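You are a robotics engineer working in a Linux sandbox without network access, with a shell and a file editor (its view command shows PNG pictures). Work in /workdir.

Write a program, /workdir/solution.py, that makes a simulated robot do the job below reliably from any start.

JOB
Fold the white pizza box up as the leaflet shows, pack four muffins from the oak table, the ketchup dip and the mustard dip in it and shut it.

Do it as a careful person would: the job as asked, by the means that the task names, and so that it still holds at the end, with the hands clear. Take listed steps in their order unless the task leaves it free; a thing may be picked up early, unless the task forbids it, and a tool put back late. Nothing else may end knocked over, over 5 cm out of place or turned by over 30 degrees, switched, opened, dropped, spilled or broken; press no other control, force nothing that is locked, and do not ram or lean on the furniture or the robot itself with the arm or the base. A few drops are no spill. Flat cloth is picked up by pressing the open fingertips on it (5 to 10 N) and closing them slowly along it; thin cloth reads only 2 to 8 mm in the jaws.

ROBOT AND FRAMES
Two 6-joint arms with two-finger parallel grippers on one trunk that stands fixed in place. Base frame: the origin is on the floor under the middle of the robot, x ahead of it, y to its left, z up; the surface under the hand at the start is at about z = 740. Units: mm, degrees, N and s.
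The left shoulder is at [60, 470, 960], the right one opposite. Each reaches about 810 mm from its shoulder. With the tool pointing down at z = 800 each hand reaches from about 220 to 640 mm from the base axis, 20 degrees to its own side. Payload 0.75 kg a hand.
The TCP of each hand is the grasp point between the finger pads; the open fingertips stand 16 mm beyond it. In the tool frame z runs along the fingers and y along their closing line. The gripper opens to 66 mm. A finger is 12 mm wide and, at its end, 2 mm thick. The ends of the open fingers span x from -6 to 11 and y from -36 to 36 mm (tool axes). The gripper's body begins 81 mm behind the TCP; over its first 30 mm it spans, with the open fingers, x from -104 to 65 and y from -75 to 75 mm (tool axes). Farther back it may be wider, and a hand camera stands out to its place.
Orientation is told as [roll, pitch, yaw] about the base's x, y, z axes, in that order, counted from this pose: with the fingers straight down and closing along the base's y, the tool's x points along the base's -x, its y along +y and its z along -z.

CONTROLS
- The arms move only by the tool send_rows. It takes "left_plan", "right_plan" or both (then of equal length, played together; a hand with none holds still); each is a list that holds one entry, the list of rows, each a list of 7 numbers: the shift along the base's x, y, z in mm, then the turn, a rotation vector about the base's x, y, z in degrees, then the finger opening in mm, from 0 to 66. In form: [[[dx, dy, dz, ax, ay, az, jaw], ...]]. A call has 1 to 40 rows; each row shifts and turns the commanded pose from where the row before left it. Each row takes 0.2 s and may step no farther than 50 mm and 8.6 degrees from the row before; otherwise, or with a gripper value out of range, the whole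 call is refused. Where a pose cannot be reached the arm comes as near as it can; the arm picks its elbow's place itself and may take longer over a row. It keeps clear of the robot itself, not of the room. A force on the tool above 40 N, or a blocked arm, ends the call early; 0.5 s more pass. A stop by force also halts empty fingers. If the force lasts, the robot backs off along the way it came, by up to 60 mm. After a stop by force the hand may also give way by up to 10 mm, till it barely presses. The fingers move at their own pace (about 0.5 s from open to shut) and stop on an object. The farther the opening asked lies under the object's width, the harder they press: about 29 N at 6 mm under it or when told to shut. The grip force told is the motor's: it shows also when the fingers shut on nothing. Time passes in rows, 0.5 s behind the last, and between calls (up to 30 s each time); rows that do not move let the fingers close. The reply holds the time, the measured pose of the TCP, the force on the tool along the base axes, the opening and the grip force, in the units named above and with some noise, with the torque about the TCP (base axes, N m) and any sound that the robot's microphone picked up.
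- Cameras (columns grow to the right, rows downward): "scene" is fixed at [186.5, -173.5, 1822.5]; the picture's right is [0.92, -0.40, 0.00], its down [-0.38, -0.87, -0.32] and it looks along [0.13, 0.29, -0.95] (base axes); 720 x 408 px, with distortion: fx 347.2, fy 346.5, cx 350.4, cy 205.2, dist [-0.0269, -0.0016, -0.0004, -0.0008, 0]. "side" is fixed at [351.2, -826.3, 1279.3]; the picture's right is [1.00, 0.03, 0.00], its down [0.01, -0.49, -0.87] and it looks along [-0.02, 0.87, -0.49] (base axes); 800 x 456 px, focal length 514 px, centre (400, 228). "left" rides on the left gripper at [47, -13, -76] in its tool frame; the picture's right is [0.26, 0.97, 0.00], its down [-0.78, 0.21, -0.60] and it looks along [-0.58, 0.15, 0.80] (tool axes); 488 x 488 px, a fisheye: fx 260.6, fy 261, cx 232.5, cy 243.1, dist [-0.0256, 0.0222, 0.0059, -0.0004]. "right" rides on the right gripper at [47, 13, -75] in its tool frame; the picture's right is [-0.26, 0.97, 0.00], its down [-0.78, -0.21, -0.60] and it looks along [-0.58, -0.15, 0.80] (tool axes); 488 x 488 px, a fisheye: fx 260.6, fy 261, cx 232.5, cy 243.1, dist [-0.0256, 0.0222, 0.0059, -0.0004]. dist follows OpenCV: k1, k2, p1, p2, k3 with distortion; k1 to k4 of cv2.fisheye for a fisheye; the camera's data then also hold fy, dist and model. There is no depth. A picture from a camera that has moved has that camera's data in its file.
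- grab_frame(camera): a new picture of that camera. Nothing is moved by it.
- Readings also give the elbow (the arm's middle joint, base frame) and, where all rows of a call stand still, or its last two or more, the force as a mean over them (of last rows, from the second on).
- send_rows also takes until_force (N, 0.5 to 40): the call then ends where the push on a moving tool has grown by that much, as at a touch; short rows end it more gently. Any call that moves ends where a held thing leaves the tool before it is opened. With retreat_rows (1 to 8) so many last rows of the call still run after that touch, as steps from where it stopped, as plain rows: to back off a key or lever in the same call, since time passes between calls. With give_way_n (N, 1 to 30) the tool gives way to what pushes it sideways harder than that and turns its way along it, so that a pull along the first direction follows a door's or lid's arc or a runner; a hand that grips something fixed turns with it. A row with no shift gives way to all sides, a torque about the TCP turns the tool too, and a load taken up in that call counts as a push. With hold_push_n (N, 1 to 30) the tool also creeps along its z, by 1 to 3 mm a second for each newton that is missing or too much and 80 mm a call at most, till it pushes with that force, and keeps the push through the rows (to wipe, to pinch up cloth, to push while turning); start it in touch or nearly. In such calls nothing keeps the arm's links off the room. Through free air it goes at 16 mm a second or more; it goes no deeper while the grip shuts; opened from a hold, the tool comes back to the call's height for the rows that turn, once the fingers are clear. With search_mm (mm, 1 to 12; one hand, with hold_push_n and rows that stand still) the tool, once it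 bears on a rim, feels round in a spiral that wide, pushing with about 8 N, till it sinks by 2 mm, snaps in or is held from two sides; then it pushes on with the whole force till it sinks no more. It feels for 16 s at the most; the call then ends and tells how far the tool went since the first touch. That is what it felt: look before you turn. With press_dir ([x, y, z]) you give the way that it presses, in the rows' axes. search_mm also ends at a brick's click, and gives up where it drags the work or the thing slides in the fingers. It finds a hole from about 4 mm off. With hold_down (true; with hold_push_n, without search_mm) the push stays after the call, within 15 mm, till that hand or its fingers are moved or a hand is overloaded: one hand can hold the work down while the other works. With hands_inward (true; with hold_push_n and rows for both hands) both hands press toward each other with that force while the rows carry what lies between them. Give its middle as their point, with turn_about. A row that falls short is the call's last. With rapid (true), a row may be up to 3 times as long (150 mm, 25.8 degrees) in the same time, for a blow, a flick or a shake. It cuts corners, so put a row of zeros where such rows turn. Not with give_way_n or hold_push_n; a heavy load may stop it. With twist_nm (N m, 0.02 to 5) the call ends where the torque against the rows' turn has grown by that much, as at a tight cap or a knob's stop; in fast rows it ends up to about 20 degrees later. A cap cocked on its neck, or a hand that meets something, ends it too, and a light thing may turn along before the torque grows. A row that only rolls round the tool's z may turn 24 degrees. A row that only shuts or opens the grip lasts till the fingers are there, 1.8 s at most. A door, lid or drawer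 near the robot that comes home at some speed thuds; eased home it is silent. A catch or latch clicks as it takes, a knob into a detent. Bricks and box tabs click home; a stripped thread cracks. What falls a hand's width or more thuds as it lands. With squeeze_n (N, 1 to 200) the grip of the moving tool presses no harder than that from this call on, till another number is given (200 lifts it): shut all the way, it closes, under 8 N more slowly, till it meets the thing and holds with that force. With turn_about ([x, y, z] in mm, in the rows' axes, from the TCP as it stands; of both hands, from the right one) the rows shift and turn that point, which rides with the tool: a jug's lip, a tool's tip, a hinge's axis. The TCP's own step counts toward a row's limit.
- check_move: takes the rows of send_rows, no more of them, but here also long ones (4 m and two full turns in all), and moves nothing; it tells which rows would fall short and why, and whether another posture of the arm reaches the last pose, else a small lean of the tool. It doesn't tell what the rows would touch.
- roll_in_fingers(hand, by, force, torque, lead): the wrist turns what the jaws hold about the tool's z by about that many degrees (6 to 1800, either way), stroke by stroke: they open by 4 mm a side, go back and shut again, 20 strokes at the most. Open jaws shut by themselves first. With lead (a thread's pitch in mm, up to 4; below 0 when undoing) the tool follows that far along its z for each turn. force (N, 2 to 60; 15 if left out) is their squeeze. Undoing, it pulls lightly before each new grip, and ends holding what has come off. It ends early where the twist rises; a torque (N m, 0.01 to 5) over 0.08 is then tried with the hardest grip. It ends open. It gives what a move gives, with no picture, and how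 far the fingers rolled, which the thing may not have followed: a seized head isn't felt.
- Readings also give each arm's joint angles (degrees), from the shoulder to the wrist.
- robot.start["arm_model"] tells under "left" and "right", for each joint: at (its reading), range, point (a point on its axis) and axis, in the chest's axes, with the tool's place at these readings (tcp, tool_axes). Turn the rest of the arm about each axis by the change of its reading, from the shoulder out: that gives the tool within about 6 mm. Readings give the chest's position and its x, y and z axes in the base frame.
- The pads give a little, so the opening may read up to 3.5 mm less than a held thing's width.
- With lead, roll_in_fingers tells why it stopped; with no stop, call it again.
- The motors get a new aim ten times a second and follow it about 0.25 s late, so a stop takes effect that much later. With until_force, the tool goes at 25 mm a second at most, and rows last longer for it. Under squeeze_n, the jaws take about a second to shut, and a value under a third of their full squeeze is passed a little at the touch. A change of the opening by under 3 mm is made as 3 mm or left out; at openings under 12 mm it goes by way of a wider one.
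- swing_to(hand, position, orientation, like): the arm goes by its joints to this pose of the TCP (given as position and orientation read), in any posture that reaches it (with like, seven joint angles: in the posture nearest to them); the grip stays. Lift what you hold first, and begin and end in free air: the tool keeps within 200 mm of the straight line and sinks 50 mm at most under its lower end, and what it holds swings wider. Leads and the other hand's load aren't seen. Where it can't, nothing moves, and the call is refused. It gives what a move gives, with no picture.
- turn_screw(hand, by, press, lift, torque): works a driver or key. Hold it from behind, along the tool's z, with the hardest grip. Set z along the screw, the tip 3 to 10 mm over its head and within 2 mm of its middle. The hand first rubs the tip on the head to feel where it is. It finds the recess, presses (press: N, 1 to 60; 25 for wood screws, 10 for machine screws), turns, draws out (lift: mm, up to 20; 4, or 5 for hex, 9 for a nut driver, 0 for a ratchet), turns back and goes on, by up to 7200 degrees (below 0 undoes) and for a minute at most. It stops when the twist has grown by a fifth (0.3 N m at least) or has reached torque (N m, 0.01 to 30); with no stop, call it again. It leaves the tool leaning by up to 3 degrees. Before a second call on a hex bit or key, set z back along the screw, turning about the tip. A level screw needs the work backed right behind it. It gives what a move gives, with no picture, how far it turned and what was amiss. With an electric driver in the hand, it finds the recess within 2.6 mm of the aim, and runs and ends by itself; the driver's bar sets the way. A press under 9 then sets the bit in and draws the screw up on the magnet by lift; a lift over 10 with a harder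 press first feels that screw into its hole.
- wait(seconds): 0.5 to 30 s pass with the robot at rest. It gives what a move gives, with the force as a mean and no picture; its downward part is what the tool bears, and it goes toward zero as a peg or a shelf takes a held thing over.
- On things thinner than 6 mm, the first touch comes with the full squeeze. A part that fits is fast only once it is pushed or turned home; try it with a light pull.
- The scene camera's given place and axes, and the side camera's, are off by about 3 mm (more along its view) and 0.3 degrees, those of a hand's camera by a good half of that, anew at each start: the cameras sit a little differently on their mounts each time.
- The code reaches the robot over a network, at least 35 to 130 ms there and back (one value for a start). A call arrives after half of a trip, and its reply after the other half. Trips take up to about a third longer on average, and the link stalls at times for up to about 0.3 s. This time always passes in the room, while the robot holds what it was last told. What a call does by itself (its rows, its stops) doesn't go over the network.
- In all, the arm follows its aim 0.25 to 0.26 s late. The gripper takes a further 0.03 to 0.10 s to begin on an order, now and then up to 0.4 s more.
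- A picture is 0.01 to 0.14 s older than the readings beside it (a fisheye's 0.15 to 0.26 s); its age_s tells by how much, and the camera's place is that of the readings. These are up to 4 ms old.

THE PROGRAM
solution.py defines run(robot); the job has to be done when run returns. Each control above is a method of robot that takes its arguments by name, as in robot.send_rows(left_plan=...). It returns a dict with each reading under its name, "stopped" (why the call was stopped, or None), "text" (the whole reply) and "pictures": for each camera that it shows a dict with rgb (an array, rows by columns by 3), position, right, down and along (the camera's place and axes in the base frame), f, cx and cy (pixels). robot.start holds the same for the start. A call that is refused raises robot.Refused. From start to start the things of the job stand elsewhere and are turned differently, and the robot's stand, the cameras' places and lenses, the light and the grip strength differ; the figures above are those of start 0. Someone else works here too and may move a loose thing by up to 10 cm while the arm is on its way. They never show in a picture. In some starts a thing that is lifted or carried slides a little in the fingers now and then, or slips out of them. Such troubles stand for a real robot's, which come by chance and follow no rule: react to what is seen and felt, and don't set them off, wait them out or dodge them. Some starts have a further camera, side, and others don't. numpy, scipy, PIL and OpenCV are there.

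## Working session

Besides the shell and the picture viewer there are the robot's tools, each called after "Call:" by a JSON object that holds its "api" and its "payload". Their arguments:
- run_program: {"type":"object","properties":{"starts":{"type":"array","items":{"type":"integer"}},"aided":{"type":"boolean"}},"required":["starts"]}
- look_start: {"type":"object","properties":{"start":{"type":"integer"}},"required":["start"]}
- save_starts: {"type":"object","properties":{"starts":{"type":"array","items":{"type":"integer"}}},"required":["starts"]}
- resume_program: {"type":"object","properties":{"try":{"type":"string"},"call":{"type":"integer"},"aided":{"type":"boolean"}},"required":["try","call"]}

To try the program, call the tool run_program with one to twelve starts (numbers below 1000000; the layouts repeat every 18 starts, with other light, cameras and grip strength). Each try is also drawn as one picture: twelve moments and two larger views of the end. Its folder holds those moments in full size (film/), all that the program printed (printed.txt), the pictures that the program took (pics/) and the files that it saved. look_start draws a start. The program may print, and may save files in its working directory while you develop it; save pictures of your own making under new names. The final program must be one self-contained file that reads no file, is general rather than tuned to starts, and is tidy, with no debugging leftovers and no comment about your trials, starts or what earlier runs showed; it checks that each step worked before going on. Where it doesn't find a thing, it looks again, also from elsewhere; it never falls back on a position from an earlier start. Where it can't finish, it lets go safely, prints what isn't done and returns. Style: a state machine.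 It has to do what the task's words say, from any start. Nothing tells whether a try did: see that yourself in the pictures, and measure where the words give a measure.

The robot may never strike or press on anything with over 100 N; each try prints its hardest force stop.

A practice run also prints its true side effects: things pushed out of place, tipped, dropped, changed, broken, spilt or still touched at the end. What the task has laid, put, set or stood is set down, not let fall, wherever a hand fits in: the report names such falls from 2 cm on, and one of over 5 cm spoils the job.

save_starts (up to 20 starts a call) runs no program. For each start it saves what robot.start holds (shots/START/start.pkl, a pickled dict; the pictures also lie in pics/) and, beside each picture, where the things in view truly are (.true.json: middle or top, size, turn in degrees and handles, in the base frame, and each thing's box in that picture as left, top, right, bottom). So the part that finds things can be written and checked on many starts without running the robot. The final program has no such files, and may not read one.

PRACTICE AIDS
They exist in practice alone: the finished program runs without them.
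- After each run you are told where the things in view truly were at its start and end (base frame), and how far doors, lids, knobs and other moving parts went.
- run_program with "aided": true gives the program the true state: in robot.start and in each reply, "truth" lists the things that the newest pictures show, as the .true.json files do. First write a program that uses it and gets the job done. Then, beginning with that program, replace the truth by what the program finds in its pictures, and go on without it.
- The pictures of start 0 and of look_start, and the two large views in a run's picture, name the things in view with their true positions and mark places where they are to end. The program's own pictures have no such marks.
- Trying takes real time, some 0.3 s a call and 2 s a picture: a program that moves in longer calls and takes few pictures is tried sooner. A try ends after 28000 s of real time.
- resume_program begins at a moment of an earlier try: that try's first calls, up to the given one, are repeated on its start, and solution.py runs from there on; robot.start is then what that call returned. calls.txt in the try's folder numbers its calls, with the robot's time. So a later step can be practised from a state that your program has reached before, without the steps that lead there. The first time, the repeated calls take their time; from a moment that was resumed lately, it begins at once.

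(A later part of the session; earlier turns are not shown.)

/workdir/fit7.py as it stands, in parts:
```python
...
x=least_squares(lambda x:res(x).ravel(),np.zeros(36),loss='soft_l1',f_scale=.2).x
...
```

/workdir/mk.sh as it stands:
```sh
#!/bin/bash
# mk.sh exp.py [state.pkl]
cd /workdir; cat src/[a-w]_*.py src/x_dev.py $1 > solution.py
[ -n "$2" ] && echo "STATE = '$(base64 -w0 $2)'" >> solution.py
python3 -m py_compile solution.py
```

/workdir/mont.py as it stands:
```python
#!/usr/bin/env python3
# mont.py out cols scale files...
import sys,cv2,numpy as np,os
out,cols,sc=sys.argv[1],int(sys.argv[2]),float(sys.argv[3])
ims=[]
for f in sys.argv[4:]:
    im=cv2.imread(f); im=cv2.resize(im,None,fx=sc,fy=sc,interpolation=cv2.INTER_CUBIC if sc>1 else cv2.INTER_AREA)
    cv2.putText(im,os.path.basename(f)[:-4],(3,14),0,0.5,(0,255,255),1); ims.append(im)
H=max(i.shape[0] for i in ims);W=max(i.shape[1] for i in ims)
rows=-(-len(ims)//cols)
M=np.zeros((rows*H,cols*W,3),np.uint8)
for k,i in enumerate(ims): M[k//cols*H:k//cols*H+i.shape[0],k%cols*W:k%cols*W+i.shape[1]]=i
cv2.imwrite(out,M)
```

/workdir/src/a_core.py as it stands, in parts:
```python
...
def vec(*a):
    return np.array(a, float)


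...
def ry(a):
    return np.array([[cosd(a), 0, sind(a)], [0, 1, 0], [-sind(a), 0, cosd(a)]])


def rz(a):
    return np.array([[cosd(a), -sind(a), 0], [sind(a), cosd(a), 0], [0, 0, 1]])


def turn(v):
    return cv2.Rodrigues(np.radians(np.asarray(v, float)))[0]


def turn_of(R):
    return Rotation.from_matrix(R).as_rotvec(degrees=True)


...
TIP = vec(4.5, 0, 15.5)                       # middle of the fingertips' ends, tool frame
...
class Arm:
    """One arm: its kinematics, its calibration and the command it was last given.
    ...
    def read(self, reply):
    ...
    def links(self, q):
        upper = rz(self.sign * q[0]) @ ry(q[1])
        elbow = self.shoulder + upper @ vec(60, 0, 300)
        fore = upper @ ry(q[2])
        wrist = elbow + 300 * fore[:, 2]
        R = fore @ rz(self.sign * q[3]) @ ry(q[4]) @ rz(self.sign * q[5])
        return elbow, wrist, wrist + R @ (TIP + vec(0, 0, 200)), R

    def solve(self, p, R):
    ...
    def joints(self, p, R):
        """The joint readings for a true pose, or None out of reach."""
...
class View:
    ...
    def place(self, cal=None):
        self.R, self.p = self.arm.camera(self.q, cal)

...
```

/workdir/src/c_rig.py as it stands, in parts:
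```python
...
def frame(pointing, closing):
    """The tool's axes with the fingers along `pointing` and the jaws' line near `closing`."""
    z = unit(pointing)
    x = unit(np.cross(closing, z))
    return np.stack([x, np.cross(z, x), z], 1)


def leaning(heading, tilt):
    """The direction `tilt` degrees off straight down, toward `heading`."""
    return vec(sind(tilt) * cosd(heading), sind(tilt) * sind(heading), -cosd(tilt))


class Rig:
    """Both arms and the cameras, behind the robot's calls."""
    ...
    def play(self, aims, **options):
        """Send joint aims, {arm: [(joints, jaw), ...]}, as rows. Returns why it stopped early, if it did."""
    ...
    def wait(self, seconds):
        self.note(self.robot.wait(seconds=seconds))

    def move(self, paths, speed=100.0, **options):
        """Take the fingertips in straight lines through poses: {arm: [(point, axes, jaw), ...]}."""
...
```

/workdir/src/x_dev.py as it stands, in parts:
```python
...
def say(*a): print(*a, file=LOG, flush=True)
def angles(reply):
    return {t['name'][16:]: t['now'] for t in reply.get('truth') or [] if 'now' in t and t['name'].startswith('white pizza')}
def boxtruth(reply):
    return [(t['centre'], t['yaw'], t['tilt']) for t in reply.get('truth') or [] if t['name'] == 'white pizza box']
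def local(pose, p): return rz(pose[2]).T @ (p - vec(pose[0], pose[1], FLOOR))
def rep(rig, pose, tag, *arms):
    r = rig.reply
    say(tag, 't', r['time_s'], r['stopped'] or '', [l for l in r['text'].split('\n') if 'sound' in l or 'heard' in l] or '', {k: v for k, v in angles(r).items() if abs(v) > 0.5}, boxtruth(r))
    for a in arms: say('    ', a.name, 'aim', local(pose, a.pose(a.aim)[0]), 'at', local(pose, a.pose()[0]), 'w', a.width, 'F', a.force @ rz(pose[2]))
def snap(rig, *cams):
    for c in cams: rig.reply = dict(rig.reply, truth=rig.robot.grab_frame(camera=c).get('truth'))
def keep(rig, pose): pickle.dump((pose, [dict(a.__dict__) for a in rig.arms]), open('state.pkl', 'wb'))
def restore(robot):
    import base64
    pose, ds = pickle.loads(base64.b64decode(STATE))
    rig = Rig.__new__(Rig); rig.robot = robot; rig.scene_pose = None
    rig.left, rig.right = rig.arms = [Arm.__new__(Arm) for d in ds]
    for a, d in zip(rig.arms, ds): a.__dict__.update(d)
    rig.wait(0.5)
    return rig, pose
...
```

```bash
cd /workdir
cat > exp.py <<'EOF'
def run(robot):
    rig, pose = restore(robot); L, R = rig.arms
    B = rz(pose[2]); W = lambda *p: place(pose, p)
    def inner(x, z, roll, jaw, y=20):
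        Rl = B @ ry(-roll) @ frame((0, 0, -1), (1, 0, 0))
        return (W(x, y, z) + Rl[:, 1] * jaw / 2, Rl, jaw)
    rig.move({L: [inner(89, 80, -3, 66), inner(89, 8, -3, 66)]}); rep(rig, pose, 'over', L)
    rig.move({L: [inner(89, -2, -3, 66)]}, speed=20); rep(rig, pose, 'down', L)
    rig.move({L: [inner(89, -8, -3, 66)]}, speed=20); rep(rig, pose, 'down', L)
    rig.move({L: [inner(89, -8, -3, 56)]}, speed=20); rep(rig, pose, 'close', L); say(rig.reply['left_finger_force'])
    snap(rig, 'left')
    for roll in (0, 4, 10, 20, 30, 40):
        rig.move({L: [inner(89, -8, roll, 56)]}, speed=20); snap(rig, 'left'); rep(rig, pose, f'roll {roll}', L); say(rig.reply['left_finger_force'])
    snap(rig, 'side')
    rig.move({L: [inner(89, -8, 40, 66)]}, speed=20); rep(rig, pose, 'open', L)
    rig.move({L: [inner(80, 70, 40, 66)]}, speed=50); snap(rig, 'left', 'side'); rep(rig, pose, 'away', L)
    rig.wait(10);  rep(rig, pose, 'wait', L)
    keep(rig, pose)
EOF
./mk.sh exp.py runs/011_start12/state.pkl
```

```text
(no output)
```

Call:
{"api": "resume_program", "payload": {"try": "011_start12", "call": 29, "aided": true}}

```text
start 12: the program ran to its end; ended at 98 s after 24 calls; force stops 0; side effects: none; picture: runs/012_start12/film.png
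truly, at the start (base frame, mm): white pizza box middle [385.0, 121.0, 741.0], turned -164.0 degrees; muffin middle [571.0, 278.0, 756.0], turned 50.0 degrees; white pizza box inside top [385.0, 119.0, 743.0], turned -164.0 degrees; muffin middle [573.0, 392.0, 756.0], turned 145.0 degrees; muffin middle [393.0, 402.0, 756.0], turned 9.0 degrees; muffin middle [299.0, 394.0, 756.0], turned -26.0 degrees; ketchup dip middle [334.0, -292.0, 755.0], turned -6.0 degrees; mustard dip middle [317.0, -419.0, 755.0], turned 23.0 degrees; white pizza box left front ear middle [466.0, 272.0, 741.0], turned to -0.0 degrees (shut 90.0, open 0.0); white pizza box inner wall middle [333.0, 302.0, 741.0], turned to -0.0 degrees (shut 90.0, open 0.0); white pizza box wall top middle [341.0, 272.0, 741.0], turned to -0.0 degrees (shut 90.0, open 0.0); white pizza box right back ear middle [304.0, -30.0, 741.0], turned to 0.0 degrees (shut 90.0, open 0.0); white pizza box front wall middle [350.0, 241.0, 741.0], turned to -0.0 degrees (shut 90.0, open 0.0); white pizza box right side middle [270.0, 87.0, 741.0], turned to 0.0 degrees (shut 90.0, open 0.0); white pizza box back wall middle [420.0, 0.0, 741.0], turned to -0.0 degrees (shut 90.0, open 0.0); white pizza box right lid wing middle [349.0, -149.0, 741.0], turned to 0.0 degrees (shut 90.0, open 0.0)
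truly, at the end (base frame, mm): white pizza box middle [382.0, 120.0, 741.0], turned -163.0 degrees; muffin middle [571.0, 278.0, 756.0], turned 50.0 degrees; white pizza box inside top [382.0, 118.0, 743.0], turned -163.0 degrees; muffin middle [573.0, 392.0, 756.0], turned 145.0 degrees; muffin middle [393.0, 402.0, 756.0], turned 9.0 degrees; muffin middle [299.0, 394.0, 756.0], turned -26.0 degrees; ketchup dip middle [334.0, -292.0, 755.0], turned -6.0 degrees; mustard dip middle [317.0, -419.0, 755.0], turned 23.0 degrees; white pizza box left side middle [497.0, 154.0, 742.0], turned to 0.0 degrees (shut 90.0, open 0.0); white pizza box left front ear middle [462.0, 272.0, 742.0], turned to 0.0 degrees (shut 90.0, open 0.0); white pizza box left back ear middle [532.0, 37.0, 742.0], turned to 0.0 degrees (shut 90.0, open 0.0); white pizza box front wall middle [346.0, 240.0, 742.0], turned to 0.0 degrees (shut 90.0, open 0.0); white pizza box wall top middle [337.0, 271.0, 742.0], turned to -0.0 degrees (shut 90.0, open 0.0); white pizza box back wall middle [418.0, 0.0, 741.0], turned to -0.0 degrees (shut 90.0, open 0.0); white pizza box inner wall middle [328.0, 301.0, 742.0], turned to -0.0 degrees (shut 90.0, open 0.0); white pizza box right side middle [267.0, 86.0, 742.0], turned to 0.0 degrees (shut 90.0, open 0.0)
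truly, parts that move: white pizza box left front ear turns from 90 (shut) to 0 (open) degrees: -0 at the start, -0 to -0 on the way, 0 at the end; white pizza box inner wall turns from 90 (shut) to 0 (open) degrees: -0 at the start, -0 to -0 on the way, -0 at the end; white pizza box wall top turns from 90 (shut) to 0 (open) degrees: -0 at the start, -0 to -0 on the way, -0 at the end; white pizza box right back ear turns from 90 (shut) to 0 (open) degrees: 0 at the start, 0 to 0 on the way, 0 at the end; white pizza box front wall turns from 90 (shut) to 0 (open) degrees: -0 at the start, -0 to -0 on the way, 0 at the end; white pizza box right side turns from 90 (shut) to 0 (open) degrees: 0 at the start, 0 to 0 on the way, 0 at the end; white pizza box back wall turns from 90 (shut) to 0 (open) degrees: -0 at the start, -0 to -0 on the way, -0 at the end; white pizza box right lid wing turns from 90 (shut) to 0 (open) degrees: 0 at the start, 0 to 0 on the way, 0 at the end
```

```bash
cd /workdir; cat runs/012_start12/log.txt; ls runs/012_start12/pics
```

```text
over t 71.8   {} [([385.0, 121.0, 741.0], -164.0, 0)]
     left aim [122.   20.    6.3] at [121.8  20.6   7.5] w 66.0 F [ 2.8 -2.3  2.9]
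down t 73.0   {} [([385.0, 121.0, 741.0], -164.0, 0)]
     left aim [122.   20.   -3.7] at [121.7  20.9  -0. ] w 65.6 F [-1.4  3.6  8.4]
down t 74.0   {} [([385.0, 121.0, 741.0], -164.0, 0)]
     left aim [122.   20.   -9.7] at [122.4  20.6  -0.3] w 64.4 F [-7.   8.  14.7]
close t 75.0   {} [([386.0, 121.0, 741.0], -164.0, 0)]
     left aim [117.   20.   -9.5] at [123.   20.   -0.1] w 56.0 F [ 11.9 -10.1  -0.1]
0.3
roll 0 t 76.1   {} [([386.0, 121.0, 741.0], -164.0, 0)]
     left aim [117.  20.  -8.] at [123.1  20.2   1.3] w 56.0 F [10.4 -9.7  0.6]
0.1
roll 4 t 77.1   {} [([386.0, 121.0, 741.0], -164.0, 0)]
     left aim [116.9  20.   -6. ] at [123.1  20.1   3.2] w 56.0 F [ 9.8 -8.9  0.2]
0.0
roll 10 t 78.4   {} [([386.0, 121.0, 741.0], -164.0, 0)]
     left aim [116.6  20.   -3.1] at [122.3  19.9   6.4] w 56.0 F [ 7.5 -7.9  1.3]
0.0
roll 20 t 80.2   {} [([386.0, 121.0, 741.0], -164.0, 0)]
     left aim [115.3  20.    1.6] at [119.9  16.8  10.9] w 55.6 F [ 8.6 -9.8 -0.1]
0.0
roll 30 t 82.3   {} [([386.0, 120.0, 741.0], -164.0, 0)]
     left aim [113.2  20.    6. ] at [116.8  16.3  15.4] w 55.6 F [ 8.1 -8.9 -1.3]
0.0
roll 40 t 84.4   {} [([384.0, 120.0, 741.0], -164.0, 0)]
     left aim [110.4  20.   10. ] at [112.9  16.1  19.3] w 55.2 F [-1.3 -0.3 12.4]
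0.0
open t 85.5   {} [([384.0, 120.0, 741.0], -164.0, 0)]
     left aim [114.3  20.   13.2] at [116.2  16.2  22.6] w 65.2 F [-2.2  1.1  4.7]
away t 87.7   {} [([382.0, 120.0, 741.0], -163.0, 0)]
     left aim [105.3  20.   91.2] at [104.7  21.7  90.7] w 66.0 F [ 2.9 -4.7 -5. ]
wait t 98.3   {} [([382.0, 120.0, 741.0], -163.0, 0)]
     left aim [105.3  20.   91.2] at [104.8  20.9  93.6] w 66.0 F [ 2.1 -3.3 -4.7]
045_left.json
045_left.png
047_left.json
047_left.png
050_left.json
050_left.png
052_left.json
052_left.png
054_left.json
054_left.png
057_left.json
057_left.png
059_left.json
059_left.png
060_side.json
060_side.png
064_left.json
064_left.png
065_side.json
065_side.png
```

```bash
cd /workdir; cat > exp.py <<'EOF'
def run(robot):
    rig, pose = restore(robot); L, R = rig.arms
    B = rz(pose[2]); W = lambda *p: place(pose, p)
    def inner(x, z, roll, jaw, y=20, cmd=None):
        Rl = B @ ry(-roll) @ frame((0, 0, -1), (1, 0, 0))
        return (W(x, y, z) + Rl[:, 1] * jaw / 2, Rl, jaw if cmd is None else cmd)
    rig.move({L: [inner(88, 80, -2, 66), inner(88, 8, -2, 66)]}); rep(rig, pose, 'over', L)
    rig.move({L: [inner(88, -7, -2, 66)]}, speed=20); rep(rig, pose, 'down', L)
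    rig.play({L: [(L.aim, 0)] * 8}, squeeze_n=5); rep(rig, pose, 'close', L); say(rig.reply['left_finger_force'])
    snap(rig, 'left')
    for roll in (2, 10, 20, 30, 40):
        rig.move({L: [inner(88, -8, roll, 58, cmd=0)]}, speed=20); snap(rig, 'left'); rep(rig, pose, f'roll {roll}', L); say(rig.reply['left_finger_force'])
    snap(rig, 'side')
    rig.move({L: [inner(89, -8, 40, 66)]}, speed=20); rep(rig, pose, 'open', L)
    rig.move({L: [inner(80, 70, 40, 66)]}, speed=50); snap(rig, 'left', 'side'); rep(rig, pose, 'away', L)
    rig.wait(10);  rep(rig, pose, 'wait', L)
    keep(rig, pose)
EOF
./mk.sh exp.py runs/011_start12/state.pkl
```

```text
(no output)
```

Call:
{"api": "resume_program", "payload": {"try": "011_start12", "call": 29, "aided": true}}

```text
start 12: the program ran to its end; ended at 103 s after 21 calls; force stops 0; side effects: none; picture: runs/013_start12/film.png
truly, at the start (base frame, mm): white pizza box middle [385.0, 121.0, 741.0], turned -164.0 degrees; muffin middle [571.0, 278.0, 756.0], turned 50.0 degrees; white pizza box inside top [385.0, 119.0, 743.0], turned -164.0 degrees; muffin middle [573.0, 392.0, 756.0], turned 145.0 degrees; muffin middle [393.0, 402.0, 756.0], turned 9.0 degrees; muffin middle [299.0, 394.0, 756.0], turned -26.0 degrees; ketchup dip middle [334.0, -292.0, 755.0], turned -6.0 degrees; mustard dip middle [317.0, -419.0, 755.0], turned 23.0 degrees; white pizza box left front ear middle [466.0, 272.0, 741.0], turned to -0.0 degrees (shut 90.0, open 0.0); white pizza box inner wall middle [333.0, 302.0, 741.0], turned to -0.0 degrees (shut 90.0, open 0.0); white pizza box wall top middle [341.0, 272.0, 741.0], turned to -0.0 degrees (shut 90.0, open 0.0); white pizza box right back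 ear middle [304.0, -30.0, 741.0], turned to 0.0 degrees (shut 90.0, open 0.0); white pizza box front wall middle [350.0, 241.0, 741.0], turned to -0.0 degrees (shut 90.0, open 0.0); white pizza box right side middle [270.0, 87.0, 741.0], turned to 0.0 degrees (shut 90.0, open 0.0); white pizza box back wall middle [420.0, 0.0, 741.0], turned to -0.0 degrees (shut 90.0, open 0.0); white pizza box right lid wing middle [349.0, -149.0, 741.0], turned to 0.0 degrees (shut 90.0, open 0.0)
truly, at the end (base frame, mm): white pizza box middle [392.0, 122.0, 741.0], turned -165.0 degrees; muffin middle [571.0, 278.0, 756.0], turned 50.0 degrees; white pizza box inside top [392.0, 120.0, 743.0], turned -165.0 degrees; muffin middle [573.0, 392.0, 756.0], turned 145.0 degrees; muffin middle [393.0, 402.0, 756.0], turned 9.0 degrees; muffin middle [299.0, 394.0, 756.0], turned -26.0 degrees; ketchup dip middle [334.0, -292.0, 755.0], turned -6.0 degrees; mustard dip middle [317.0, -419.0, 755.0], turned 23.0 degrees; white pizza box left side middle [508.0, 153.0, 742.0], turned to 0.6 degrees (shut 90.0, open 0.0); white pizza box left front ear middle [475.0, 272.0, 742.0], turned to 0.2 degrees (shut 90.0, open 0.0); white pizza box front wall middle [359.0, 243.0, 742.0], turned to 0.1 degrees (shut 90.0, open 0.0); white pizza box left back ear middle [539.0, 35.0, 742.0], turned to 0.0 degrees (shut 90.0, open 0.0); white pizza box wall top middle [351.0, 274.0, 742.0], turned to -0.0 degrees (shut 90.0, open 0.0); white pizza box back wall middle [424.0, 1.0, 741.0], turned to -0.0 degrees (shut 90.0, open 0.0); white pizza box inner wall middle [342.0, 304.0, 742.0], turned to -0.0 degrees (shut 90.0, open 0.0); white pizza box right side middle [276.0, 90.0, 742.0],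 turned to 0.0 degrees (shut 90.0, open 0.0)
truly, parts that move: white pizza box left front ear turns from 90 (shut) to 0 (open) degrees: -0 at the start, -0 to 0.2 on the way, 0.2 at the end; white pizza box inner wall turns from 90 (shut) to 0 (open) degrees: -0 at the start, -0 to -0 on the way, -0 at the end; white pizza box wall top turns from 90 (shut) to 0 (open) degrees: -0 at the start, -0 to -0 on the way, -0 at the end; white pizza box right back ear turns from 90 (shut) to 0 (open) degrees: 0 at the start, 0 to 0 on the way, 0 at the end; white pizza box front wall turns from 90 (shut) to 0 (open) degrees: -0 at the start, -0 to 0.2 on the way, 0.1 at the end; white pizza box right side turns from 90 (shut) to 0 (open) degrees: 0 at the start, 0 to 0 on the way, 0 at the end; white pizza box back wall turns from 90 (shut) to 0 (open) degrees: -0 at the start, -0 to -0 on the way, -0 at the end; white pizza box right lid wing turns from 90 (shut) to 0 (open) degrees: 0 at the start, 0 to 0 on the way, 0 at the end
```

```bash
cd /workdir; cat runs/013_start12/log.txt; python3 mont.py tmp/m.png 4 0.7 runs/013_start12/pics/*left.png
```

```text
over t 71.6   {} [([385.0, 121.0, 741.0], -164.0, 0)]
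     left aim [121.   20.    6.8] at [121.2  20.5   7.7] w 66.0 F [ 2.7 -2.2  2.9]
down t 73.0   {} [([385.0, 121.0, 741.0], -164.0, 0)]
     left aim [121.   20.   -8.2] at [121.3  20.3  -0.2] w 66.0 F [-3.2  6.1 12. ]
close t 80.0   {} [([387.0, 120.0, 741.0], -164.0, 0)]
     left aim [121.   20.   -8.2] at [120.5  18.7  -0.5] w 59.6 F [-3.3  5.  15.8]
4.4
roll 2 t 81.0   {'left side': 4.9} [([387.0, 120.0, 741.0], -164.0, 0)]
     left aim [117.  20.  -7.] at [120.1  18.8   2.4] w 59.2 F [  8.8 -10.    0.4]
3.5
roll 10 t 82.8   {'left side': 0.6} [([391.0, 121.0, 741.0], -165.0, 0)]
     left aim [116.6  20.   -3. ] at [117.1  17.7   5.5] w 41.6 F [ 5.3 -8.1  0.6]
0.0
roll 20 t 84.7   {'left side': 0.6} [([396.0, 123.0, 741.0], -165.0, 0)]
     left aim [115.3  20.    1.9] at [115.4  19.    4.9] w 14.8 F [ 6.6 -9.9 -5.5]
0.1
roll 30 t 86.7   {'left side': 0.6} [([396.0, 123.0, 741.0], -165.0, 0)]
     left aim [113.1  20.    6.5] at [112.6  20.    6.6] w 0.0 F [  6.2 -11.5  -6. ]
0.0
roll 40 t 88.8   {'left side': 0.6} [([396.0, 123.0, 741.0], -165.0, 0)]
     left aim [110.2  20.   10.6] at [109.9  20.   11.2] w 0.0 F [ 1.  -2.2  2.9]
0.0
open t 89.9   {'left side': 0.6} [([393.0, 122.0, 741.0], -165.0, 0)]
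     left aim [114.3  20.   13.2] at [120.1  20.4  22.9] w 64.8 F [-1.2  6.1  8.5]
away t 92.1   {'left side': 0.6} [([392.0, 122.0, 741.0], -165.0, 0)]
     left aim [105.3  20.   91.2] at [104.4  23.1  89.2] w 66.0 F [ 2.3 -2.2 -4.9]
wait t 102.8   {'left side': 0.6} [([392.0, 122.0, 741.0], -165.0, 0)]
     left aim [105.3  20.   91.2] at [104.3  21.5  93.7] w 66.0 F [ 2.9 -3.3 -5.6]
```

```bash
cd /workdir; cat > exp.py <<'EOF'
def run(robot):
    rig, pose = restore(robot); L, R = rig.arms
    B = rz(pose[2]); W = lambda *p: place(pose, p)
    def inner(x, z, roll, jaw, y=20, cmd=None):
        Rl = B @ ry(-roll) @ frame((0, 0, -1), (1, 0, 0))
        return (W(x, y, z) + Rl[:, 1] * jaw / 2, Rl, jaw if cmd is None else cmd)
    def show(tag):
        r = rig.reply; p, Rr = L.pose(); c = Rr[:, 1] * L.width / 2
        say(tag, {k: v for k, v in angles(r).items() if abs(v) > 0.5}, boxtruth(r), 'in', local(pose, p - c), 'out', local(pose, p + c), 'w', L.width, 'f', r['left_finger_force'], 'F', L.force @ B)
    rig.move({L: [inner(88, 80, -3, 66), inner(88, 8, -3, 66)]}); show('over')
    rig.move({L: [inner(88, -4, -3, 66)]}, speed=20); show('down')
    snap(rig, 'left')
    rig.play({L: [(L.aim, 0)] * 4}, squeeze_n=10); show('close')
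    rig.move({L: [inner(91, -15, -3, 59, cmd=0)]}, speed=20); show('press')
    for roll in (-1, 1, 3, 5, 7, 10, 14, 18, 22, 26, 30, 35, 40):
        rig.move({L: [inner(91, -15, roll, 58, cmd=0)]}, speed=20); show(f'roll {roll}')
        if L.width < 45: break
    snap(rig, 'side', 'left')
    rig.move({L: [inner(91, -6, roll, 66)]}, speed=20); show('open')
    rig.move({L: [inner(80, 70, roll, 66)]}, speed=50); snap(rig, 'left', 'side'); show('away')
    rig.wait(10); show('wait')
    keep(rig, pose)
EOF
./mk.sh exp.py runs/011_start12/state.pkl
```

```text
(no output)
```

Call:
{"api": "resume_program", "payload": {"try": "011_start12", "call": 29, "aided": true}}

```text
start 12: the program ran to its end; ended at 100 s after 18 calls; force stops 0; side effects: none; picture: runs/014_start12/film.png
truly, at the start (base frame, mm): white pizza box middle [385.0, 121.0, 741.0], turned -164.0 degrees; muffin middle [571.0, 278.0, 756.0], turned 50.0 degrees; white pizza box inside top [385.0, 119.0, 743.0], turned -164.0 degrees; muffin middle [573.0, 392.0, 756.0], turned 145.0 degrees; muffin middle [393.0, 402.0, 756.0], turned 9.0 degrees; muffin middle [299.0, 394.0, 756.0], turned -26.0 degrees; ketchup dip middle [334.0, -292.0, 755.0], turned -6.0 degrees; mustard dip middle [317.0, -419.0, 755.0], turned 23.0 degrees; white pizza box left front ear middle [466.0, 272.0, 741.0], turned to -0.0 degrees (shut 90.0, open 0.0); white pizza box inner wall middle [333.0, 302.0, 741.0], turned to -0.0 degrees (shut 90.0, open 0.0); white pizza box wall top middle [341.0, 272.0, 741.0], turned to -0.0 degrees (shut 90.0, open 0.0); white pizza box right back ear middle [304.0, -30.0, 741.0], turned to 0.0 degrees (shut 90.0, open 0.0); white pizza box front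 wall middle [350.0, 241.0, 741.0], turned to -0.0 degrees (shut 90.0, open 0.0); white pizza box right side middle [270.0, 87.0, 741.0], turned to 0.0 degrees (shut 90.0, open 0.0); white pizza box back wall middle [420.0, 0.0, 741.0], turned to -0.0 degrees (shut 90.0, open 0.0); white pizza box right lid wing middle [349.0, -149.0, 741.0], turned to 0.0 degrees (shut 90.0, open 0.0)
truly, at the end (base frame, mm): white pizza box middle [386.0, 118.0, 741.0], turned -164.0 degrees; muffin middle [571.0, 278.0, 756.0], turned 50.0 degrees; white pizza box inside top [386.0, 116.0, 743.0], turned -164.0 degrees; muffin middle [573.0, 392.0, 756.0], turned 145.0 degrees; muffin middle [393.0, 402.0, 756.0], turned 9.0 degrees; muffin middle [299.0, 394.0, 756.0], turned -26.0 degrees; ketchup dip middle [334.0, -292.0, 755.0], turned -6.0 degrees; mustard dip middle [317.0, -419.0, 755.0], turned 23.0 degrees; white pizza box left side middle [502.0, 151.0, 742.0], turned to 0.1 degrees (shut 90.0, open 0.0); white pizza box left front ear middle [468.0, 268.0, 742.0], turned to 0.1 degrees (shut 90.0, open 0.0); white pizza box left back ear middle [535.0, 33.0, 742.0], turned to 0.0 degrees (shut 90.0, open 0.0); white pizza box front wall middle [352.0, 238.0, 742.0], turned to 0.1 degrees (shut 90.0, open 0.0); white pizza box wall top middle [343.0, 269.0, 742.0], turned to -0.0 degrees (shut 90.0, open 0.0); white pizza box back wall middle [420.0, -3.0, 742.0], turned to 0.0 degrees (shut 90.0, open 0.0); white pizza box inner wall middle [334.0, 299.0, 742.0], turned to -0.0 degrees (shut 90.0, open 0.0); white pizza box right side middle [270.0, 85.0, 742.0], turned to 0.0 degrees (shut 90.0, open 0.0)
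truly, parts that move: white pizza box left front ear turns from 90 (shut) to 0 (open) degrees: -0 at the start, -0 to 0.1 on the way, 0.1 at the end; white pizza box inner wall turns from 90 (shut) to 0 (open) degrees: -0 at the start, -0 to -0 on the way, -0 at the end; white pizza box wall top turns from 90 (shut) to 0 (open) degrees: -0 at the start, -0 to -0 on the way, -0 at the end; white pizza box right back ear turns from 90 (shut) to 0 (open) degrees: 0 at the start, 0 to 0 on the way, 0 at the end; white pizza box front wall turns from 90 (shut) to 0 (open) degrees: -0 at the start, -0 to 0.2 on the way, 0.1 at the end; white pizza box right side turns from 90 (shut) to 0 (open) degrees: 0 at the start, 0 to 0 on the way, 0 at the end; white pizza box back wall turns from 90 (shut) to 0 (open) degrees: -0 at the start, -0 to -0 on the way, 0 at the end; white pizza box right lid wing turns from 90 (shut) to 0 (open) degrees: 0 at the start, 0 to 0 on the way, 0 at the end
```

```bash
cd /workdir; cat runs/014_start12/log.txt
```

```text
over {} [([385.0, 121.0, 741.0], -164.0, 0)] in [86.7 19.8  9.1] out [152.6  20.    5.5] w 66.0 f 0.0 F [ 2.7 -2.2  2.9]
down {} [([385.0, 121.0, 741.0], -164.0, 0)] in [87.3 20.   1.6] out [152.8  19.9  -1.9] w 65.6 f 0.0 F [-1.   2.4  9.6]
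close {} [([386.0, 121.0, 741.0], -164.0, 0)] in [95.  19.6  1.1] out [149.   19.4  -1.5] w 54.0 f 8.8 F [-1.9  3.7 11. ]
press {} [([386.0, 121.0, 741.0], -164.0, 0)] in [95.2 19.3  1. ] out [149.5  19.1  -1.6] w 54.4 f 8.2 F [-5.1  8.5 23.2]
roll -1 {'left side': 2.4} [([388.0, 119.0, 741.0], -164.0, 0)] in [97.6 17.2  1.2] out [150.   17.1   1. ] w 52.4 f 9.0 F [ 3.  -1.2  5.5]
roll 1 {'left side': 4.4} [([388.0, 119.0, 741.0], -164.0, 0)] in [98. 17.  1.] out [150.   17.    2.6] w 52.0 f 8.1 F [ 7.  -6.6  7.7]
roll 3 {'left side': 6.5} [([388.0, 119.0, 741.0], -164.0, 0)] in [98.2 16.7  1.3] out [150.   16.6   4.8] w 52.0 f 8.3 F [ 5.  -5.9  8. ]
roll 5 {'left side': 8.2} [([388.0, 119.0, 741.0], -164.0, 0)] in [98.2 16.7  1.4] out [150.   16.7   6.6] w 52.0 f 8.4 F [ 7.4 -6.5  6.8]
roll 7 {} [([393.0, 120.0, 742.0], -165.0, 0)] in [106.4  15.3   1.8] out [136.5  15.3   6. ] w 30.4 f 0.1 F [ 1.6 -0.6  0.3]
open {} [([386.0, 118.0, 741.0], -164.0, 0)] in [93.1 18.4  3.5] out [158.5  18.5  12.5] w 66.0 f 0.0 F [-4.   6.6 -2.8]
away {} [([386.0, 118.0, 741.0], -164.0, 0)] in [79.  22.6 71.3] out [144.5  22.3  79.1] w 66.0 f 0.0 F [ 0.3 -0.7 -4.9]
wait {} [([386.0, 118.0, 741.0], -164.0, 0)] in [79.3 20.7 76.1] out [144.8  20.4  84.2] w 66.0 f 0.2 F [ 0.8 -1.9 -3.5]
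```

```bash
cd /workdir; cat >> fit7.py <<'EOF'
A=[];b=[]
for i,(a,D,q,sl,use,lev) in enumerate(S):
    o=x[12+6*i:18+6*i]
    for d,qq,lv in zip(D,q,lev):
        qc=a.solve(d[0][0]-d[0][1]@TIP+o[:3]+d[0][1]@turn(o[3:6])@TIP,d[0][1]@turn(o[3:6]))
        e=np.radians(qc-qq)
        p,R=a.links(qq)[2:]
        J=np.stack([np.r_[(a.links(qq+dq*.01)[2]-p)/1000,np.radians(turn_of(a.links(qq+dq*.01)[3]@R.T))]/np.radians(.01) for dq in np.eye(6)],1)
        if qq[4]<30: continue
        M=-np.linalg.inv(J.T)[:3]
        A.append(np.c_[M*e, M[:,1]*lv[0], M[:,2]*lv[1]]); b.append(d[4])
A=np.concatenate(A);b=np.concatenate(b)
k=np.linalg.lstsq(A,b,rcond=None)[0]; print('K',k,'rms',np.std(A@k-b),np.std(b))
EOF
python3 fit7.py | tail -1
```

```text
K [ 31.476  82.04  119.389 -14.257  -9.429  -5.297   1.402   0.694] rms 1.7363047390804087 4.606822592511191
```

```bash
cd /workdir; cat >> src/x_dev.py <<'EOF'
REC = []
_note = Rig.note
def _rec(self, reply):
    _note(self, reply)
    REC.append((reply['time_s'], [(a.cmd, a.q.copy(), np.r_[a.force, reply[a.name + '_ft_torque']]) for a in self.arms]))
Rig.note = _rec
def show(rig, pose, tag, *arms):
    r = rig.reply; B = rz(pose[2])
    say(tag, r['stopped'] or '', *[l for l in r['text'].split('\n') if 'sound' in l or 'heard' in l], {k: v for k, v in angles(r).items() if abs(v) > 0.7}, *[(local(pose, vec(*c) + (0, 0, 1)).round(0).tolist(), round((y - pose[2]) % 360 - 180), t) for c, y, t in boxtruth(r)])
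    for a in arms:
        p, Rr = a.pose(); c = Rr[:, 1] * a.width / 2
        say('     ', a.name, 'aim', local(pose, a.pose(a.aim)[0]), '-y', local(pose, p - c), '+y', local(pose, p + c), 'w', a.width, 'f', r[a.name + '_finger_force'], 'F', a.force @ B)
EOF
cat > exp.py <<'EOF'
def run(robot):
    rig, pose = restore(robot); L, R = rig.arms
    B = rz(pose[2]); W = lambda *p: place(pose, p)
    for a, p in ((L, vec(250, 500, 740)), (L, vec(480, 480, 740)), (R, vec(480, -380, 740)), (R, vec(450, -520, 740))):
        for tl, hd in ((0, 0), (25, 90), (25, -90)):
            Rr = frame(leaning(hd, tl), (0, 1, 0))
            if a.joints(p, Rr) is None: continue
            rig.move({a: [(p + (0, 0, 80), Rr, 0), (p + (0, 0, 10), Rr, 0)]})
            rig.move({a: [(p + (0, 0, -25), Rr, 0)]}, speed=40); rig.wait(1)
            for d in ((8, 0, 0), (-8, 0, 0), (0, 8, 0), (0, -8, 0)):
                rig.move({a: [(p + (0, 0, -25) + d, Rr, 0)]}, speed=40)
            rig.move({a: [(p + (0, 0, 80), Rr, 0)]})
    pickle.dump(REC, open('rec.pkl', 'wb'))
EOF
./mk.sh exp.py runs/011_start12/state.pkl
cat > fit8.py <<'EOF'
import pickle, sys
exec(open('src/a_core.py').read())
np.set_printoptions(precision=3, suppress=True, linewidth=200)
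REC=pickle.load(open(sys.argv[1],'rb'))
for k in (0,1):
    a=Arm.__new__(Arm); a.sign=-1 if k==0 else 1; a.shoulder=vec(60,-470*a.sign,960); a.cal=np.zeros(18)
    E=[];T=[];LV=[]
    for t,ds in REC:
        cmd,q,w=ds[k]
        e=np.radians(a.solve(*cmd)-q)
        def tcp(q): p,R=a.links(q)[2:]; return p-R@TIP,R
        p,R=tcp(q)
        J=np.stack([np.r_[(tcp(q+dq*.01)[0]-p)/1000,np.radians(turn_of(tcp(q+dq*.01)[1]@R.T))]/np.radians(.01) for dq in np.eye(6)],1)
        E.append(e);T.append(-J.T@w); LV.append(np.hypot(*(a.links(q)[1]-a.shoulder)[:2])/400)
    E=np.array(E);T=np.array(T);LV=np.array(LV)
    for j in range(6):
        A=np.c_[E[:,j],np.ones(len(E)),LV]; c=np.linalg.lstsq(A,T[:,j],rcond=None)[0]
        print(k,j,c,'rms',np.std(A@c-T[:,j]).round(3),np.std(T[:,j]).round(3),'inverse',1/np.linalg.lstsq(np.c_[T[:,j],np.ones(len(E)),LV],E[:,j],rcond=None)[0][0])
EOF
```

```text
(no output)
```

Call:
{"api": "resume_program", "payload": {"try": "011_start12", "call": 29}}

```text
start 12: the program ran to its end; ended at 232 s after 97 calls; force stops 43, the hardest at 71 N; side effects: none; picture: runs/015_start12/film.png
truly, at the start (base frame, mm): white pizza box middle [385.0, 121.0, 741.0], turned -164.0 degrees; muffin middle [571.0, 278.0, 756.0], turned 50.0 degrees; white pizza box inside top [385.0, 119.0, 743.0], turned -164.0 degrees; muffin middle [573.0, 392.0, 756.0], turned 145.0 degrees; muffin middle [393.0, 402.0, 756.0], turned 9.0 degrees; muffin middle [299.0, 394.0, 756.0], turned -26.0 degrees; ketchup dip middle [334.0, -292.0, 755.0], turned -6.0 degrees; mustard dip middle [317.0, -419.0, 755.0], turned 23.0 degrees; white pizza box left front ear middle [466.0, 272.0, 741.0], turned to -0.0 degrees (shut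 90.0, open 0.0); white pizza box inner wall middle [333.0, 302.0, 741.0], turned to -0.0 degrees (shut 90.0, open 0.0); white pizza box wall top middle [341.0, 272.0, 741.0], turned to -0.0 degrees (shut 90.0, open 0.0); white pizza box right back ear middle [304.0, -30.0, 741.0], turned to 0.0 degrees (shut 90.0, open 0.0); white pizza box front wall middle [350.0, 241.0, 741.0], turned to -0.0 degrees (shut 90.0, open 0.0); white pizza box right side middle [270.0, 87.0, 741.0], turned to 0.0 degrees (shut 90.0, open 0.0); white pizza box back wall middle [420.0, 0.0, 741.0], turned to -0.0 degrees (shut 90.0, open 0.0); white pizza box right lid wing middle [349.0, -149.0, 741.0], turned to 0.0 degrees (shut 90.0, open 0.0)
truly, at the end (base frame, mm): white pizza box middle [385.0, 121.0, 741.0], turned -164.0 degrees; muffin middle [571.0, 278.0, 756.0], turned 50.0 degrees; white pizza box inside top [385.0, 119.0, 743.0], turned -164.0 degrees; muffin middle [573.0, 392.0, 756.0], turned 145.0 degrees; muffin middle [393.0, 402.0, 756.0], turned 9.0 degrees; muffin middle [299.0, 394.0, 756.0], turned -26.0 degrees; ketchup dip middle [334.0, -292.0, 755.0], turned -6.0 degrees; mustard dip middle [317.0, -419.0, 755.0], turned 23.0 degrees; white pizza box left front ear middle [466.0, 272.0, 741.0], turned to -0.0 degrees (shut 90.0, open 0.0); white pizza box inner wall middle [333.0, 302.0, 741.0], turned to -0.0 degrees (shut 90.0, open 0.0); white pizza box wall top middle [341.0, 272.0, 741.0], turned to -0.0 degrees (shut 90.0, open 0.0); white pizza box front wall middle [350.0, 241.0, 741.0], turned to -0.0 degrees (shut 90.0, open 0.0); white pizza box lid flap middle [485.0, -226.0, 741.0], turned to 0.0 degrees (shut 90.0, open 0.0); spindle middle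 [525.0, -830.0, 824.0], turned -90.0 degrees; spindle holder middle [525.0, -830.0, 754.0], turned -90.0 degrees; white pizza box left side middle [500.0, 154.0, 741.0], turned to 0.0 degrees (shut 90.0, open 0.0)
truly, parts that move: white pizza box left front ear turns from 90 (shut) to 0 (open) degrees: -0 at the start, -0 to -0 on the way, -0 at the end; white pizza box inner wall turns from 90 (shut) to 0 (open) degrees: -0 at the start, -0 to -0 on the way, -0 at the end; white pizza box wall top turns from 90 (shut) to 0 (open) degrees: -0 at the start, -0 to -0 on the way, -0 at the end; white pizza box right back ear turns from 90 (shut) to 0 (open) degrees: 0 at the start, 0 to 0 on the way, 0 at the end; white pizza box front wall turns from 90 (shut) to 0 (open) degrees: -0 at the start, -0 to -0 on the way, -0 at the end; white pizza box right side turns from 90 (shut) to 0 (open) degrees: 0 at the start, 0 to 0 on the way, 0 at the end; white pizza box back wall turns from 90 (shut) to 0 (open) degrees: -0 at the start, -0 to -0 on the way, -0 at the end; white pizza box right lid wing turns from 90 (shut) to 0 (open) degrees: 0 at the start, 0 to 0 on the way, 0 at the end
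```

```bash
cd /workdir; python3 fit8.py runs/015_start12/rec.pkl
```

```text
0 0 [19.617 -0.091  0.075] rms 0.661 0.707 inverse 156.1939051697465
0 1 [36.392 -5.666  6.599] rms 2.366 2.922 inverse 105.88109310389265
0 2 [-0.428  0.766 -0.645] rms 1.71 1.718 inverse -36230.313597352484
0 3 [-0.562 -0.009  0.024] rms 0.315 0.316 inverse -85.5439597118075
0 4 [ 7.347  1.18  -1.386] rms 0.755 0.798 inverse 103.83211073137286
0 5 [ 0.29  -0.004  0.01 ] rms 0.038 0.04 inverse 2.9017789106814087
1 0 [56.003  1.833 -1.675] rms 0.638 0.772 inverse 177.55488483025636
1 1 [62.133  1.887 -0.641] rms 2.306 3.165 inverse 209.7854828175989
1 2 [68.659 -3.498  4.375] rms 1.937 2.123 inverse 548.0687029280211
1 3 [26.884  0.16  -0.142] rms 0.336 0.396 inverse 96.90726394838345
1 4 [ 7.409  0.786 -1.185] rms 1.038 1.086 inverse 702.8445553050531
1 5 [ 0.36   0.034 -0.029] rms 0.043 0.043 inverse 93.21920997987766
```

```bash
cd /workdir; cat > t.py <<'EOF'
import pickle, sys
exec(open('src/a_core.py').read())
np.set_printoptions(precision=1, suppress=True, linewidth=200)
REC=pickle.load(open('runs/015_start12/rec.pkl','rb'))
a=Arm.__new__(Arm); a.sign=-1; a.shoulder=vec(60,-470*a.sign,960); a.cal=np.zeros(18)
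for t,ds in REC[:30]:
    cmd,q,w=ds[0]; print(t,'cmd',cmd[0],'at',a.links(q)[2],'e',a.solve(*cmd)-q,'F',w[:3])
EOF
python3 t.py; sed -n 30,45p runs/015_start12/calls.txt
```

```text
66.8 cmd [299.4 431.4 936.3] at [298.3 431.3 929.9] e [ 0.1 -1.3 -0.2 -0.3  0.2 -0. ] F [ 3.9  0.3 -1.2]
69.8 cmd [247.7 498.6 747.8] at [250.6 500.4 751.6] e [ 0.2  0.9  0.5  0.6 -1.1 -0.2] F [2.8 1.5 4.6]
71.5 cmd [255.4 499.  713.9] at [250.6 500.5 740.9] e [ 0.5  8.1 -0.8  0.8 -8.  -0.1] F [ 3.9 -1.4  5.7]
73.0 cmd [250.6 500.5 740.9] at [249.2 500.2 740.9] e [-0.1  0.1 -0.1  0.1 -0.1 -0.6] F [ 3.9  1.1 -8.9]
74.2 cmd [263.5 498.3 714. ] at [251.4 500.7 740.9] e [ 0.6  8.5 -2.3  2.1 -6.8 -1.6] F [-2.9 -0.7 10.8]
75.2 cmd [239.5 498.3 713.3] at [251.4 500.7 741. ] e [-0.5  7.9  1.4  2.8 -8.8 -3.4] F [-3.5 -0.6 10.5]
76.2 cmd [255.3 507.8 713.9] at [251.4 500.8 741. ] e [-2.3  8.3 -1.3  2.1 -7.3 -4.5] F [-1.6 -0.9 13. ]
77.3 cmd [252.8 489.8 713.7] at [251.4 500.6 741. ] e [ 2.4  8.2 -0.6  3.  -7.5 -0.6] F [-2.7 -0.4  9.8]
78.6 cmd [257.  501.5 825.1] at [253.1 499.3 818.7] e [-0.5 -1.6 -0.3  0.   0.5 -0.7] F [-0.8 -1.1 -6.7]
81.8 cmd [250.8 494.9 747.4] at [254.4 494.7 750.3] e [0.2 0.9 0.  0.2 0.  0.1] F [ 1.5 -0.2  3.4]
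83.3 cmd [253.7 492.6 712.1] at [251.5 494.9 740.5] e [  0.    8.2  -1.6 -10.4  -3.7  11.6] F [ 1.6 -1.7  5.3]
84.8 cmd [251.5 494.9 740.5] at [249.4 494.  741.2] e [-0.1  0.2  0.  -1.6 -0.3  1.3] F [ 2.4  0.2 -6.6]
86.3 cmd [261.9 493.8 712.3] at [250.9 493.9 740.7] e [-1.3  8.4 -3.  -9.3 -3.4  8.3] F [-0.4 -2.5  7.2]
87.9 cmd [238.3 495.  712.2] at [250.7 493.7 740.8] e [ -0.3   8.2   0.1 -10.1  -4.1  10. ] F [-0.1 -0.4  6.9]
89.4 cmd [253.6 501.8 712.1] at [250.3 493.3 741. ] e [ -3.8   8.2  -1.8 -11.2  -4.1   7.5] F [ 2.9 -2.7  4.9]
90.9 cmd [253.7 484.5 712.2] at [249.3 492.  740.5] e [ 0.2  8.1 -2.6 -6.3 -3.7  6.1] F [ 0.6 -1.6  6.3]
92.5 cmd [257.8 496.2 824.2] at [253.3 495.  821.8] e [-0.5 -0.6 -0.1 -0.8 -0.5  0.4] F [-1.   0.8 -7. ]
97.1 cmd [247.4 501.1 746.9] at [248.4 499.9 750.5] e [-0.2  1.  -0.3 -0.2 -0.3 -0.6] F [0.2 0.4 4.7]
98.7 cmd [250.8 503.2 712.1] at [247.6 499.9 740.2] e [ 0.3  7.2 -1.6  5.7 -4.9 -6.9] F [-0.3  1.4  7.4]
100.2 cmd [247.6 499.9 740.2] at [246.8 500.  740.8] e [-0.   0.1  0.   0.6 -0.2 -0.7] F [ 1.6 -0.3 -3.4]
101.7 cmd [259.1 502.3 712.2] at [246.8 500.2 740.4] e [ 1.6  7.4 -2.7  6.  -4.6 -5.2] F [0.1 0.9 6.2]
103.3 cmd [236.2 499.4 712.2] at [246.2 500.6 740.3] e [ 0.   7.   0.3  5.2 -5.6 -6. ] F [ 0.7 -1.3  5.3]
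104.8 cmd [250.8 511.6 712.1] at [246.5 502.4 740.2] e [-0.3  7.2 -2.3  3.5 -4.7 -4.3] F [0.7 1.1 5.9]
106.3 cmd [245.4 491.1 712.2] at [246.4 502.2 740.3] e [ 3.4  6.9 -0.   7.8 -5.9 -5.1] F [1.7 0.5 5. ]
107.7 cmd [253.6 504.3 823.2] at [249.2 502.3 821.6] e [ 0.  -0.2 -0.4  0.2 -0.2 -0.2] F [-1.7  0.7 -7.9]
111.5 cmd [479.7 478.  749.3] at [480.2 480.7 753.7] e [ 0.1  0.7 -0.2  0.8 -0.2 -0.4] F [2.9 0.4 3.6]
113.1 cmd [486.4 477.7 717.3] at [479.1 480.8 740.6] e [ 0.1  3.7 -1.1  0.9 -3.6 -0.5] F [-2.9 -0.7  4.8]
114.6 cmd [479.1 480.8 740.6] at [479.1 480.8 740.7] e [ 0.  0. -0. -0. -0.  0.] F [-3.6  0.2  4. ]
116.1 cmd [494.6 478.7 717.6] at [488.2 480.3 740.7] e [-0.1  3.9 -1.8  1.  -2.3 -0.5] F [ 4.8 -1.6  6. ]
117.7 cmd [471.6 479.2 714.3] at [488.5 480.4 740.8] e [-0.   3.4  0.3  0.4  0.1 -0.2] F [ 2.7  0.2 31.7]
30 66.8 s wait
31 69.8 s send_rows
32 71.5 s send_rows
33 73.0 s wait
34 74.2 s send_rows
35 75.2 s send_rows
36 76.2 s send_rows
37 77.3 s send_rows
38 78.6 s send_rows
39 81.8 s send_rows
40 83.3 s send_rows
41 84.8 s wait
42 86.3 s send_rows
43 87.9 s send_rows
44 89.4 s send_rows
45 90.9 s send_rows
```

```bash
cd /workdir; cat > exp.py <<'EOF'
def run(robot):
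    rig, pose = restore(robot); L, R = rig.arms
    B = rz(pose[2]); W = lambda *p: place(pose, p)
    for a, p in ((L, vec(480, 500, 740)), (R, vec(480, -380, 740)), (R, vec(450, -520, 740))):
        for tl, hd in ((0, 0), (25, 90), (25, -60)):
            Rr = frame(leaning(hd, tl), (0, 1, 0))
            if a.joints(p, Rr) is None: continue
            rig.move({a: [(p + (0, 0, 80), Rr, 0), (p + (0, 0, 10), Rr, 0)]})
            rig.move({a: [(p + (0, 0, -8), Rr, 0)]}, speed=40); rig.wait(1)
            for d in ((8, 0, 0), (-8, 0, 0), (0, 8, 0), (0, -8, 0)):
                rig.move({a: [(p + (0, 0, -8) + d, Rr, 0)] * 3}, speed=40)
            rig.move({a: [(p + (0, 0, 80), Rr, 0)]})
    pickle.dump(REC, open('rec.pkl', 'wb'))
EOF
./mk.sh exp.py runs/011_start12/state.pkl
```

```text
(no output)
```

Call:
{"api": "resume_program", "payload": {"try": "011_start12", "call": 29}}

```text
start 12: the program ran to its end; ended at 184 s after 73 calls; force stops 2, the hardest at 40 N; side effects: none; picture: runs/016_start12/film.png
truly, at the start (base frame, mm): white pizza box middle [385.0, 121.0, 741.0], turned -164.0 degrees; muffin middle [571.0, 278.0, 756.0], turned 50.0 degrees; white pizza box inside top [385.0, 119.0, 743.0], turned -164.0 degrees; muffin middle [573.0, 392.0, 756.0], turned 145.0 degrees; muffin middle [393.0, 402.0, 756.0], turned 9.0 degrees; muffin middle [299.0, 394.0, 756.0], turned -26.0 degrees; ketchup dip middle [334.0, -292.0, 755.0], turned -6.0 degrees; mustard dip middle [317.0, -419.0, 755.0], turned 23.0 degrees; white pizza box left front ear middle [466.0, 272.0, 741.0], turned to -0.0 degrees (shut 90.0, open 0.0); white pizza box inner wall middle [333.0, 302.0, 741.0], turned to -0.0 degrees (shut 90.0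, open 0.0); white pizza box wall top middle [341.0, 272.0, 741.0], turned to -0.0 degrees (shut 90.0, open 0.0); white pizza box right back ear middle [304.0, -30.0, 741.0], turned to 0.0 degrees (shut 90.0, open 0.0); white pizza box front wall middle [350.0, 241.0, 741.0], turned to -0.0 degrees (shut 90.0, open 0.0); white pizza box right side middle [270.0, 87.0, 741.0], turned to 0.0 degrees (shut 90.0, open 0.0); white pizza box back wall middle [420.0, 0.0, 741.0], turned to -0.0 degrees (shut 90.0, open 0.0); white pizza box right lid wing middle [349.0, -149.0, 741.0], turned to 0.0 degrees (shut 90.0, open 0.0)
truly, at the end (base frame, mm): white pizza box middle [385.0, 121.0, 741.0], turned -164.0 degrees; muffin middle [571.0, 278.0, 756.0], turned 50.0 degrees; white pizza box inside top [385.0, 119.0, 743.0], turned -164.0 degrees; muffin middle [573.0, 392.0, 756.0], turned 145.0 degrees; muffin middle [393.0, 402.0, 756.0], turned 9.0 degrees; muffin middle [299.0, 394.0, 756.0], turned -26.0 degrees; ketchup dip middle [334.0, -292.0, 755.0], turned -6.0 degrees; mustard dip middle [317.0, -419.0, 755.0], turned 23.0 degrees; white pizza box left front ear middle [466.0, 272.0, 741.0], turned to -0.0 degrees (shut 90.0, open 0.0); white pizza box inner wall middle [333.0, 302.0, 741.0], turned to -0.0 degrees (shut 90.0, open 0.0); white pizza box wall top middle [341.0, 272.0, 741.0], turned to -0.0 degrees (shut 90.0, open 0.0); white pizza box lid flap middle [485.0, -226.0, 741.0], turned to 0.0 degrees (shut 90.0, open 0.0); white pizza box front wall middle [350.0, 241.0, 741.0], turned to -0.0 degrees (shut 90.0, open 0.0); spindle middle [525.0, -830.0, 824.0], turned -90.0 degrees; spindle holder middle [525.0, -830.0, 754.0], turned -90.0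 degrees; white pizza box left side middle [500.0, 154.0, 741.0], turned to 0.0 degrees (shut 90.0, open 0.0)
truly, parts that move: white pizza box left front ear turns from 90 (shut) to 0 (open) degrees: -0 at the start, -0 to -0 on the way, -0 at the end; white pizza box inner wall turns from 90 (shut) to 0 (open) degrees: -0 at the start, -0 to -0 on the way, -0 at the end; white pizza box wall top turns from 90 (shut) to 0 (open) degrees: -0 at the start, -0 to -0 on the way, -0 at the end; white pizza box right back ear turns from 90 (shut) to 0 (open) degrees: 0 at the start, 0 to 0 on the way, 0 at the end; white pizza box front wall turns from 90 (shut) to 0 (open) degrees: -0 at the start, -0 to -0 on the way, -0 at the end; white pizza box right side turns from 90 (shut) to 0 (open) degrees: 0 at the start, 0 to 0 on the way, 0 at the end; white pizza box back wall turns from 90 (shut) to 0 (open) degrees: -0 at the start, -0 to -0 on the way, -0 at the end; white pizza box right lid wing turns from 90 (shut) to 0 (open) degrees: 0 at the start, 0 to 0 on the way, 0 at the end
```

```bash
cd /workdir; python3 fit8.py runs/016_start12/rec.pkl
```

```text
0 0 [133.187  -2.609   2.63 ] rms 0.445 0.747 inverse 207.16865470156486
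0 1 [66.127  2.011 -0.44 ] rms 1.132 1.814 inverse 116.97164523778127
0 2 [148.223  -0.109   0.439] rms 1.48 1.824 inverse 463.9124107806344
0 3 [ 8.736  1.398 -1.33 ] rms 0.316 0.325 inverse 234.76453173467883
0 4 [113.822   3.52   -4.363] rms 0.912 1.251 inverse 287.7521483790173
0 5 [-0.296 -0.04   0.035] rms 0.036 0.036 inverse -195.69471742223624
1 0 [42.812  1.39  -1.299] rms 0.487 0.532 inverse 273.84402856994626
1 1 [34.139  1.308 -0.984] rms 1.488 1.621 inverse 250.09281727961618
1 2 [166.415  -2.831   2.96 ] rms 1.429 2.204 inverse 294.15612139716046
1 3 [-14.225  -0.084   0.082] rms 0.297 0.305 inverse -317.5895136075142
1 4 [-14.448   1.152  -1.846] rms 1.251 1.311 inverse -1281.752334529395
1 5 [-0.779 -0.024  0.021] rms 0.04 0.04 inverse -33.668576019791516
```

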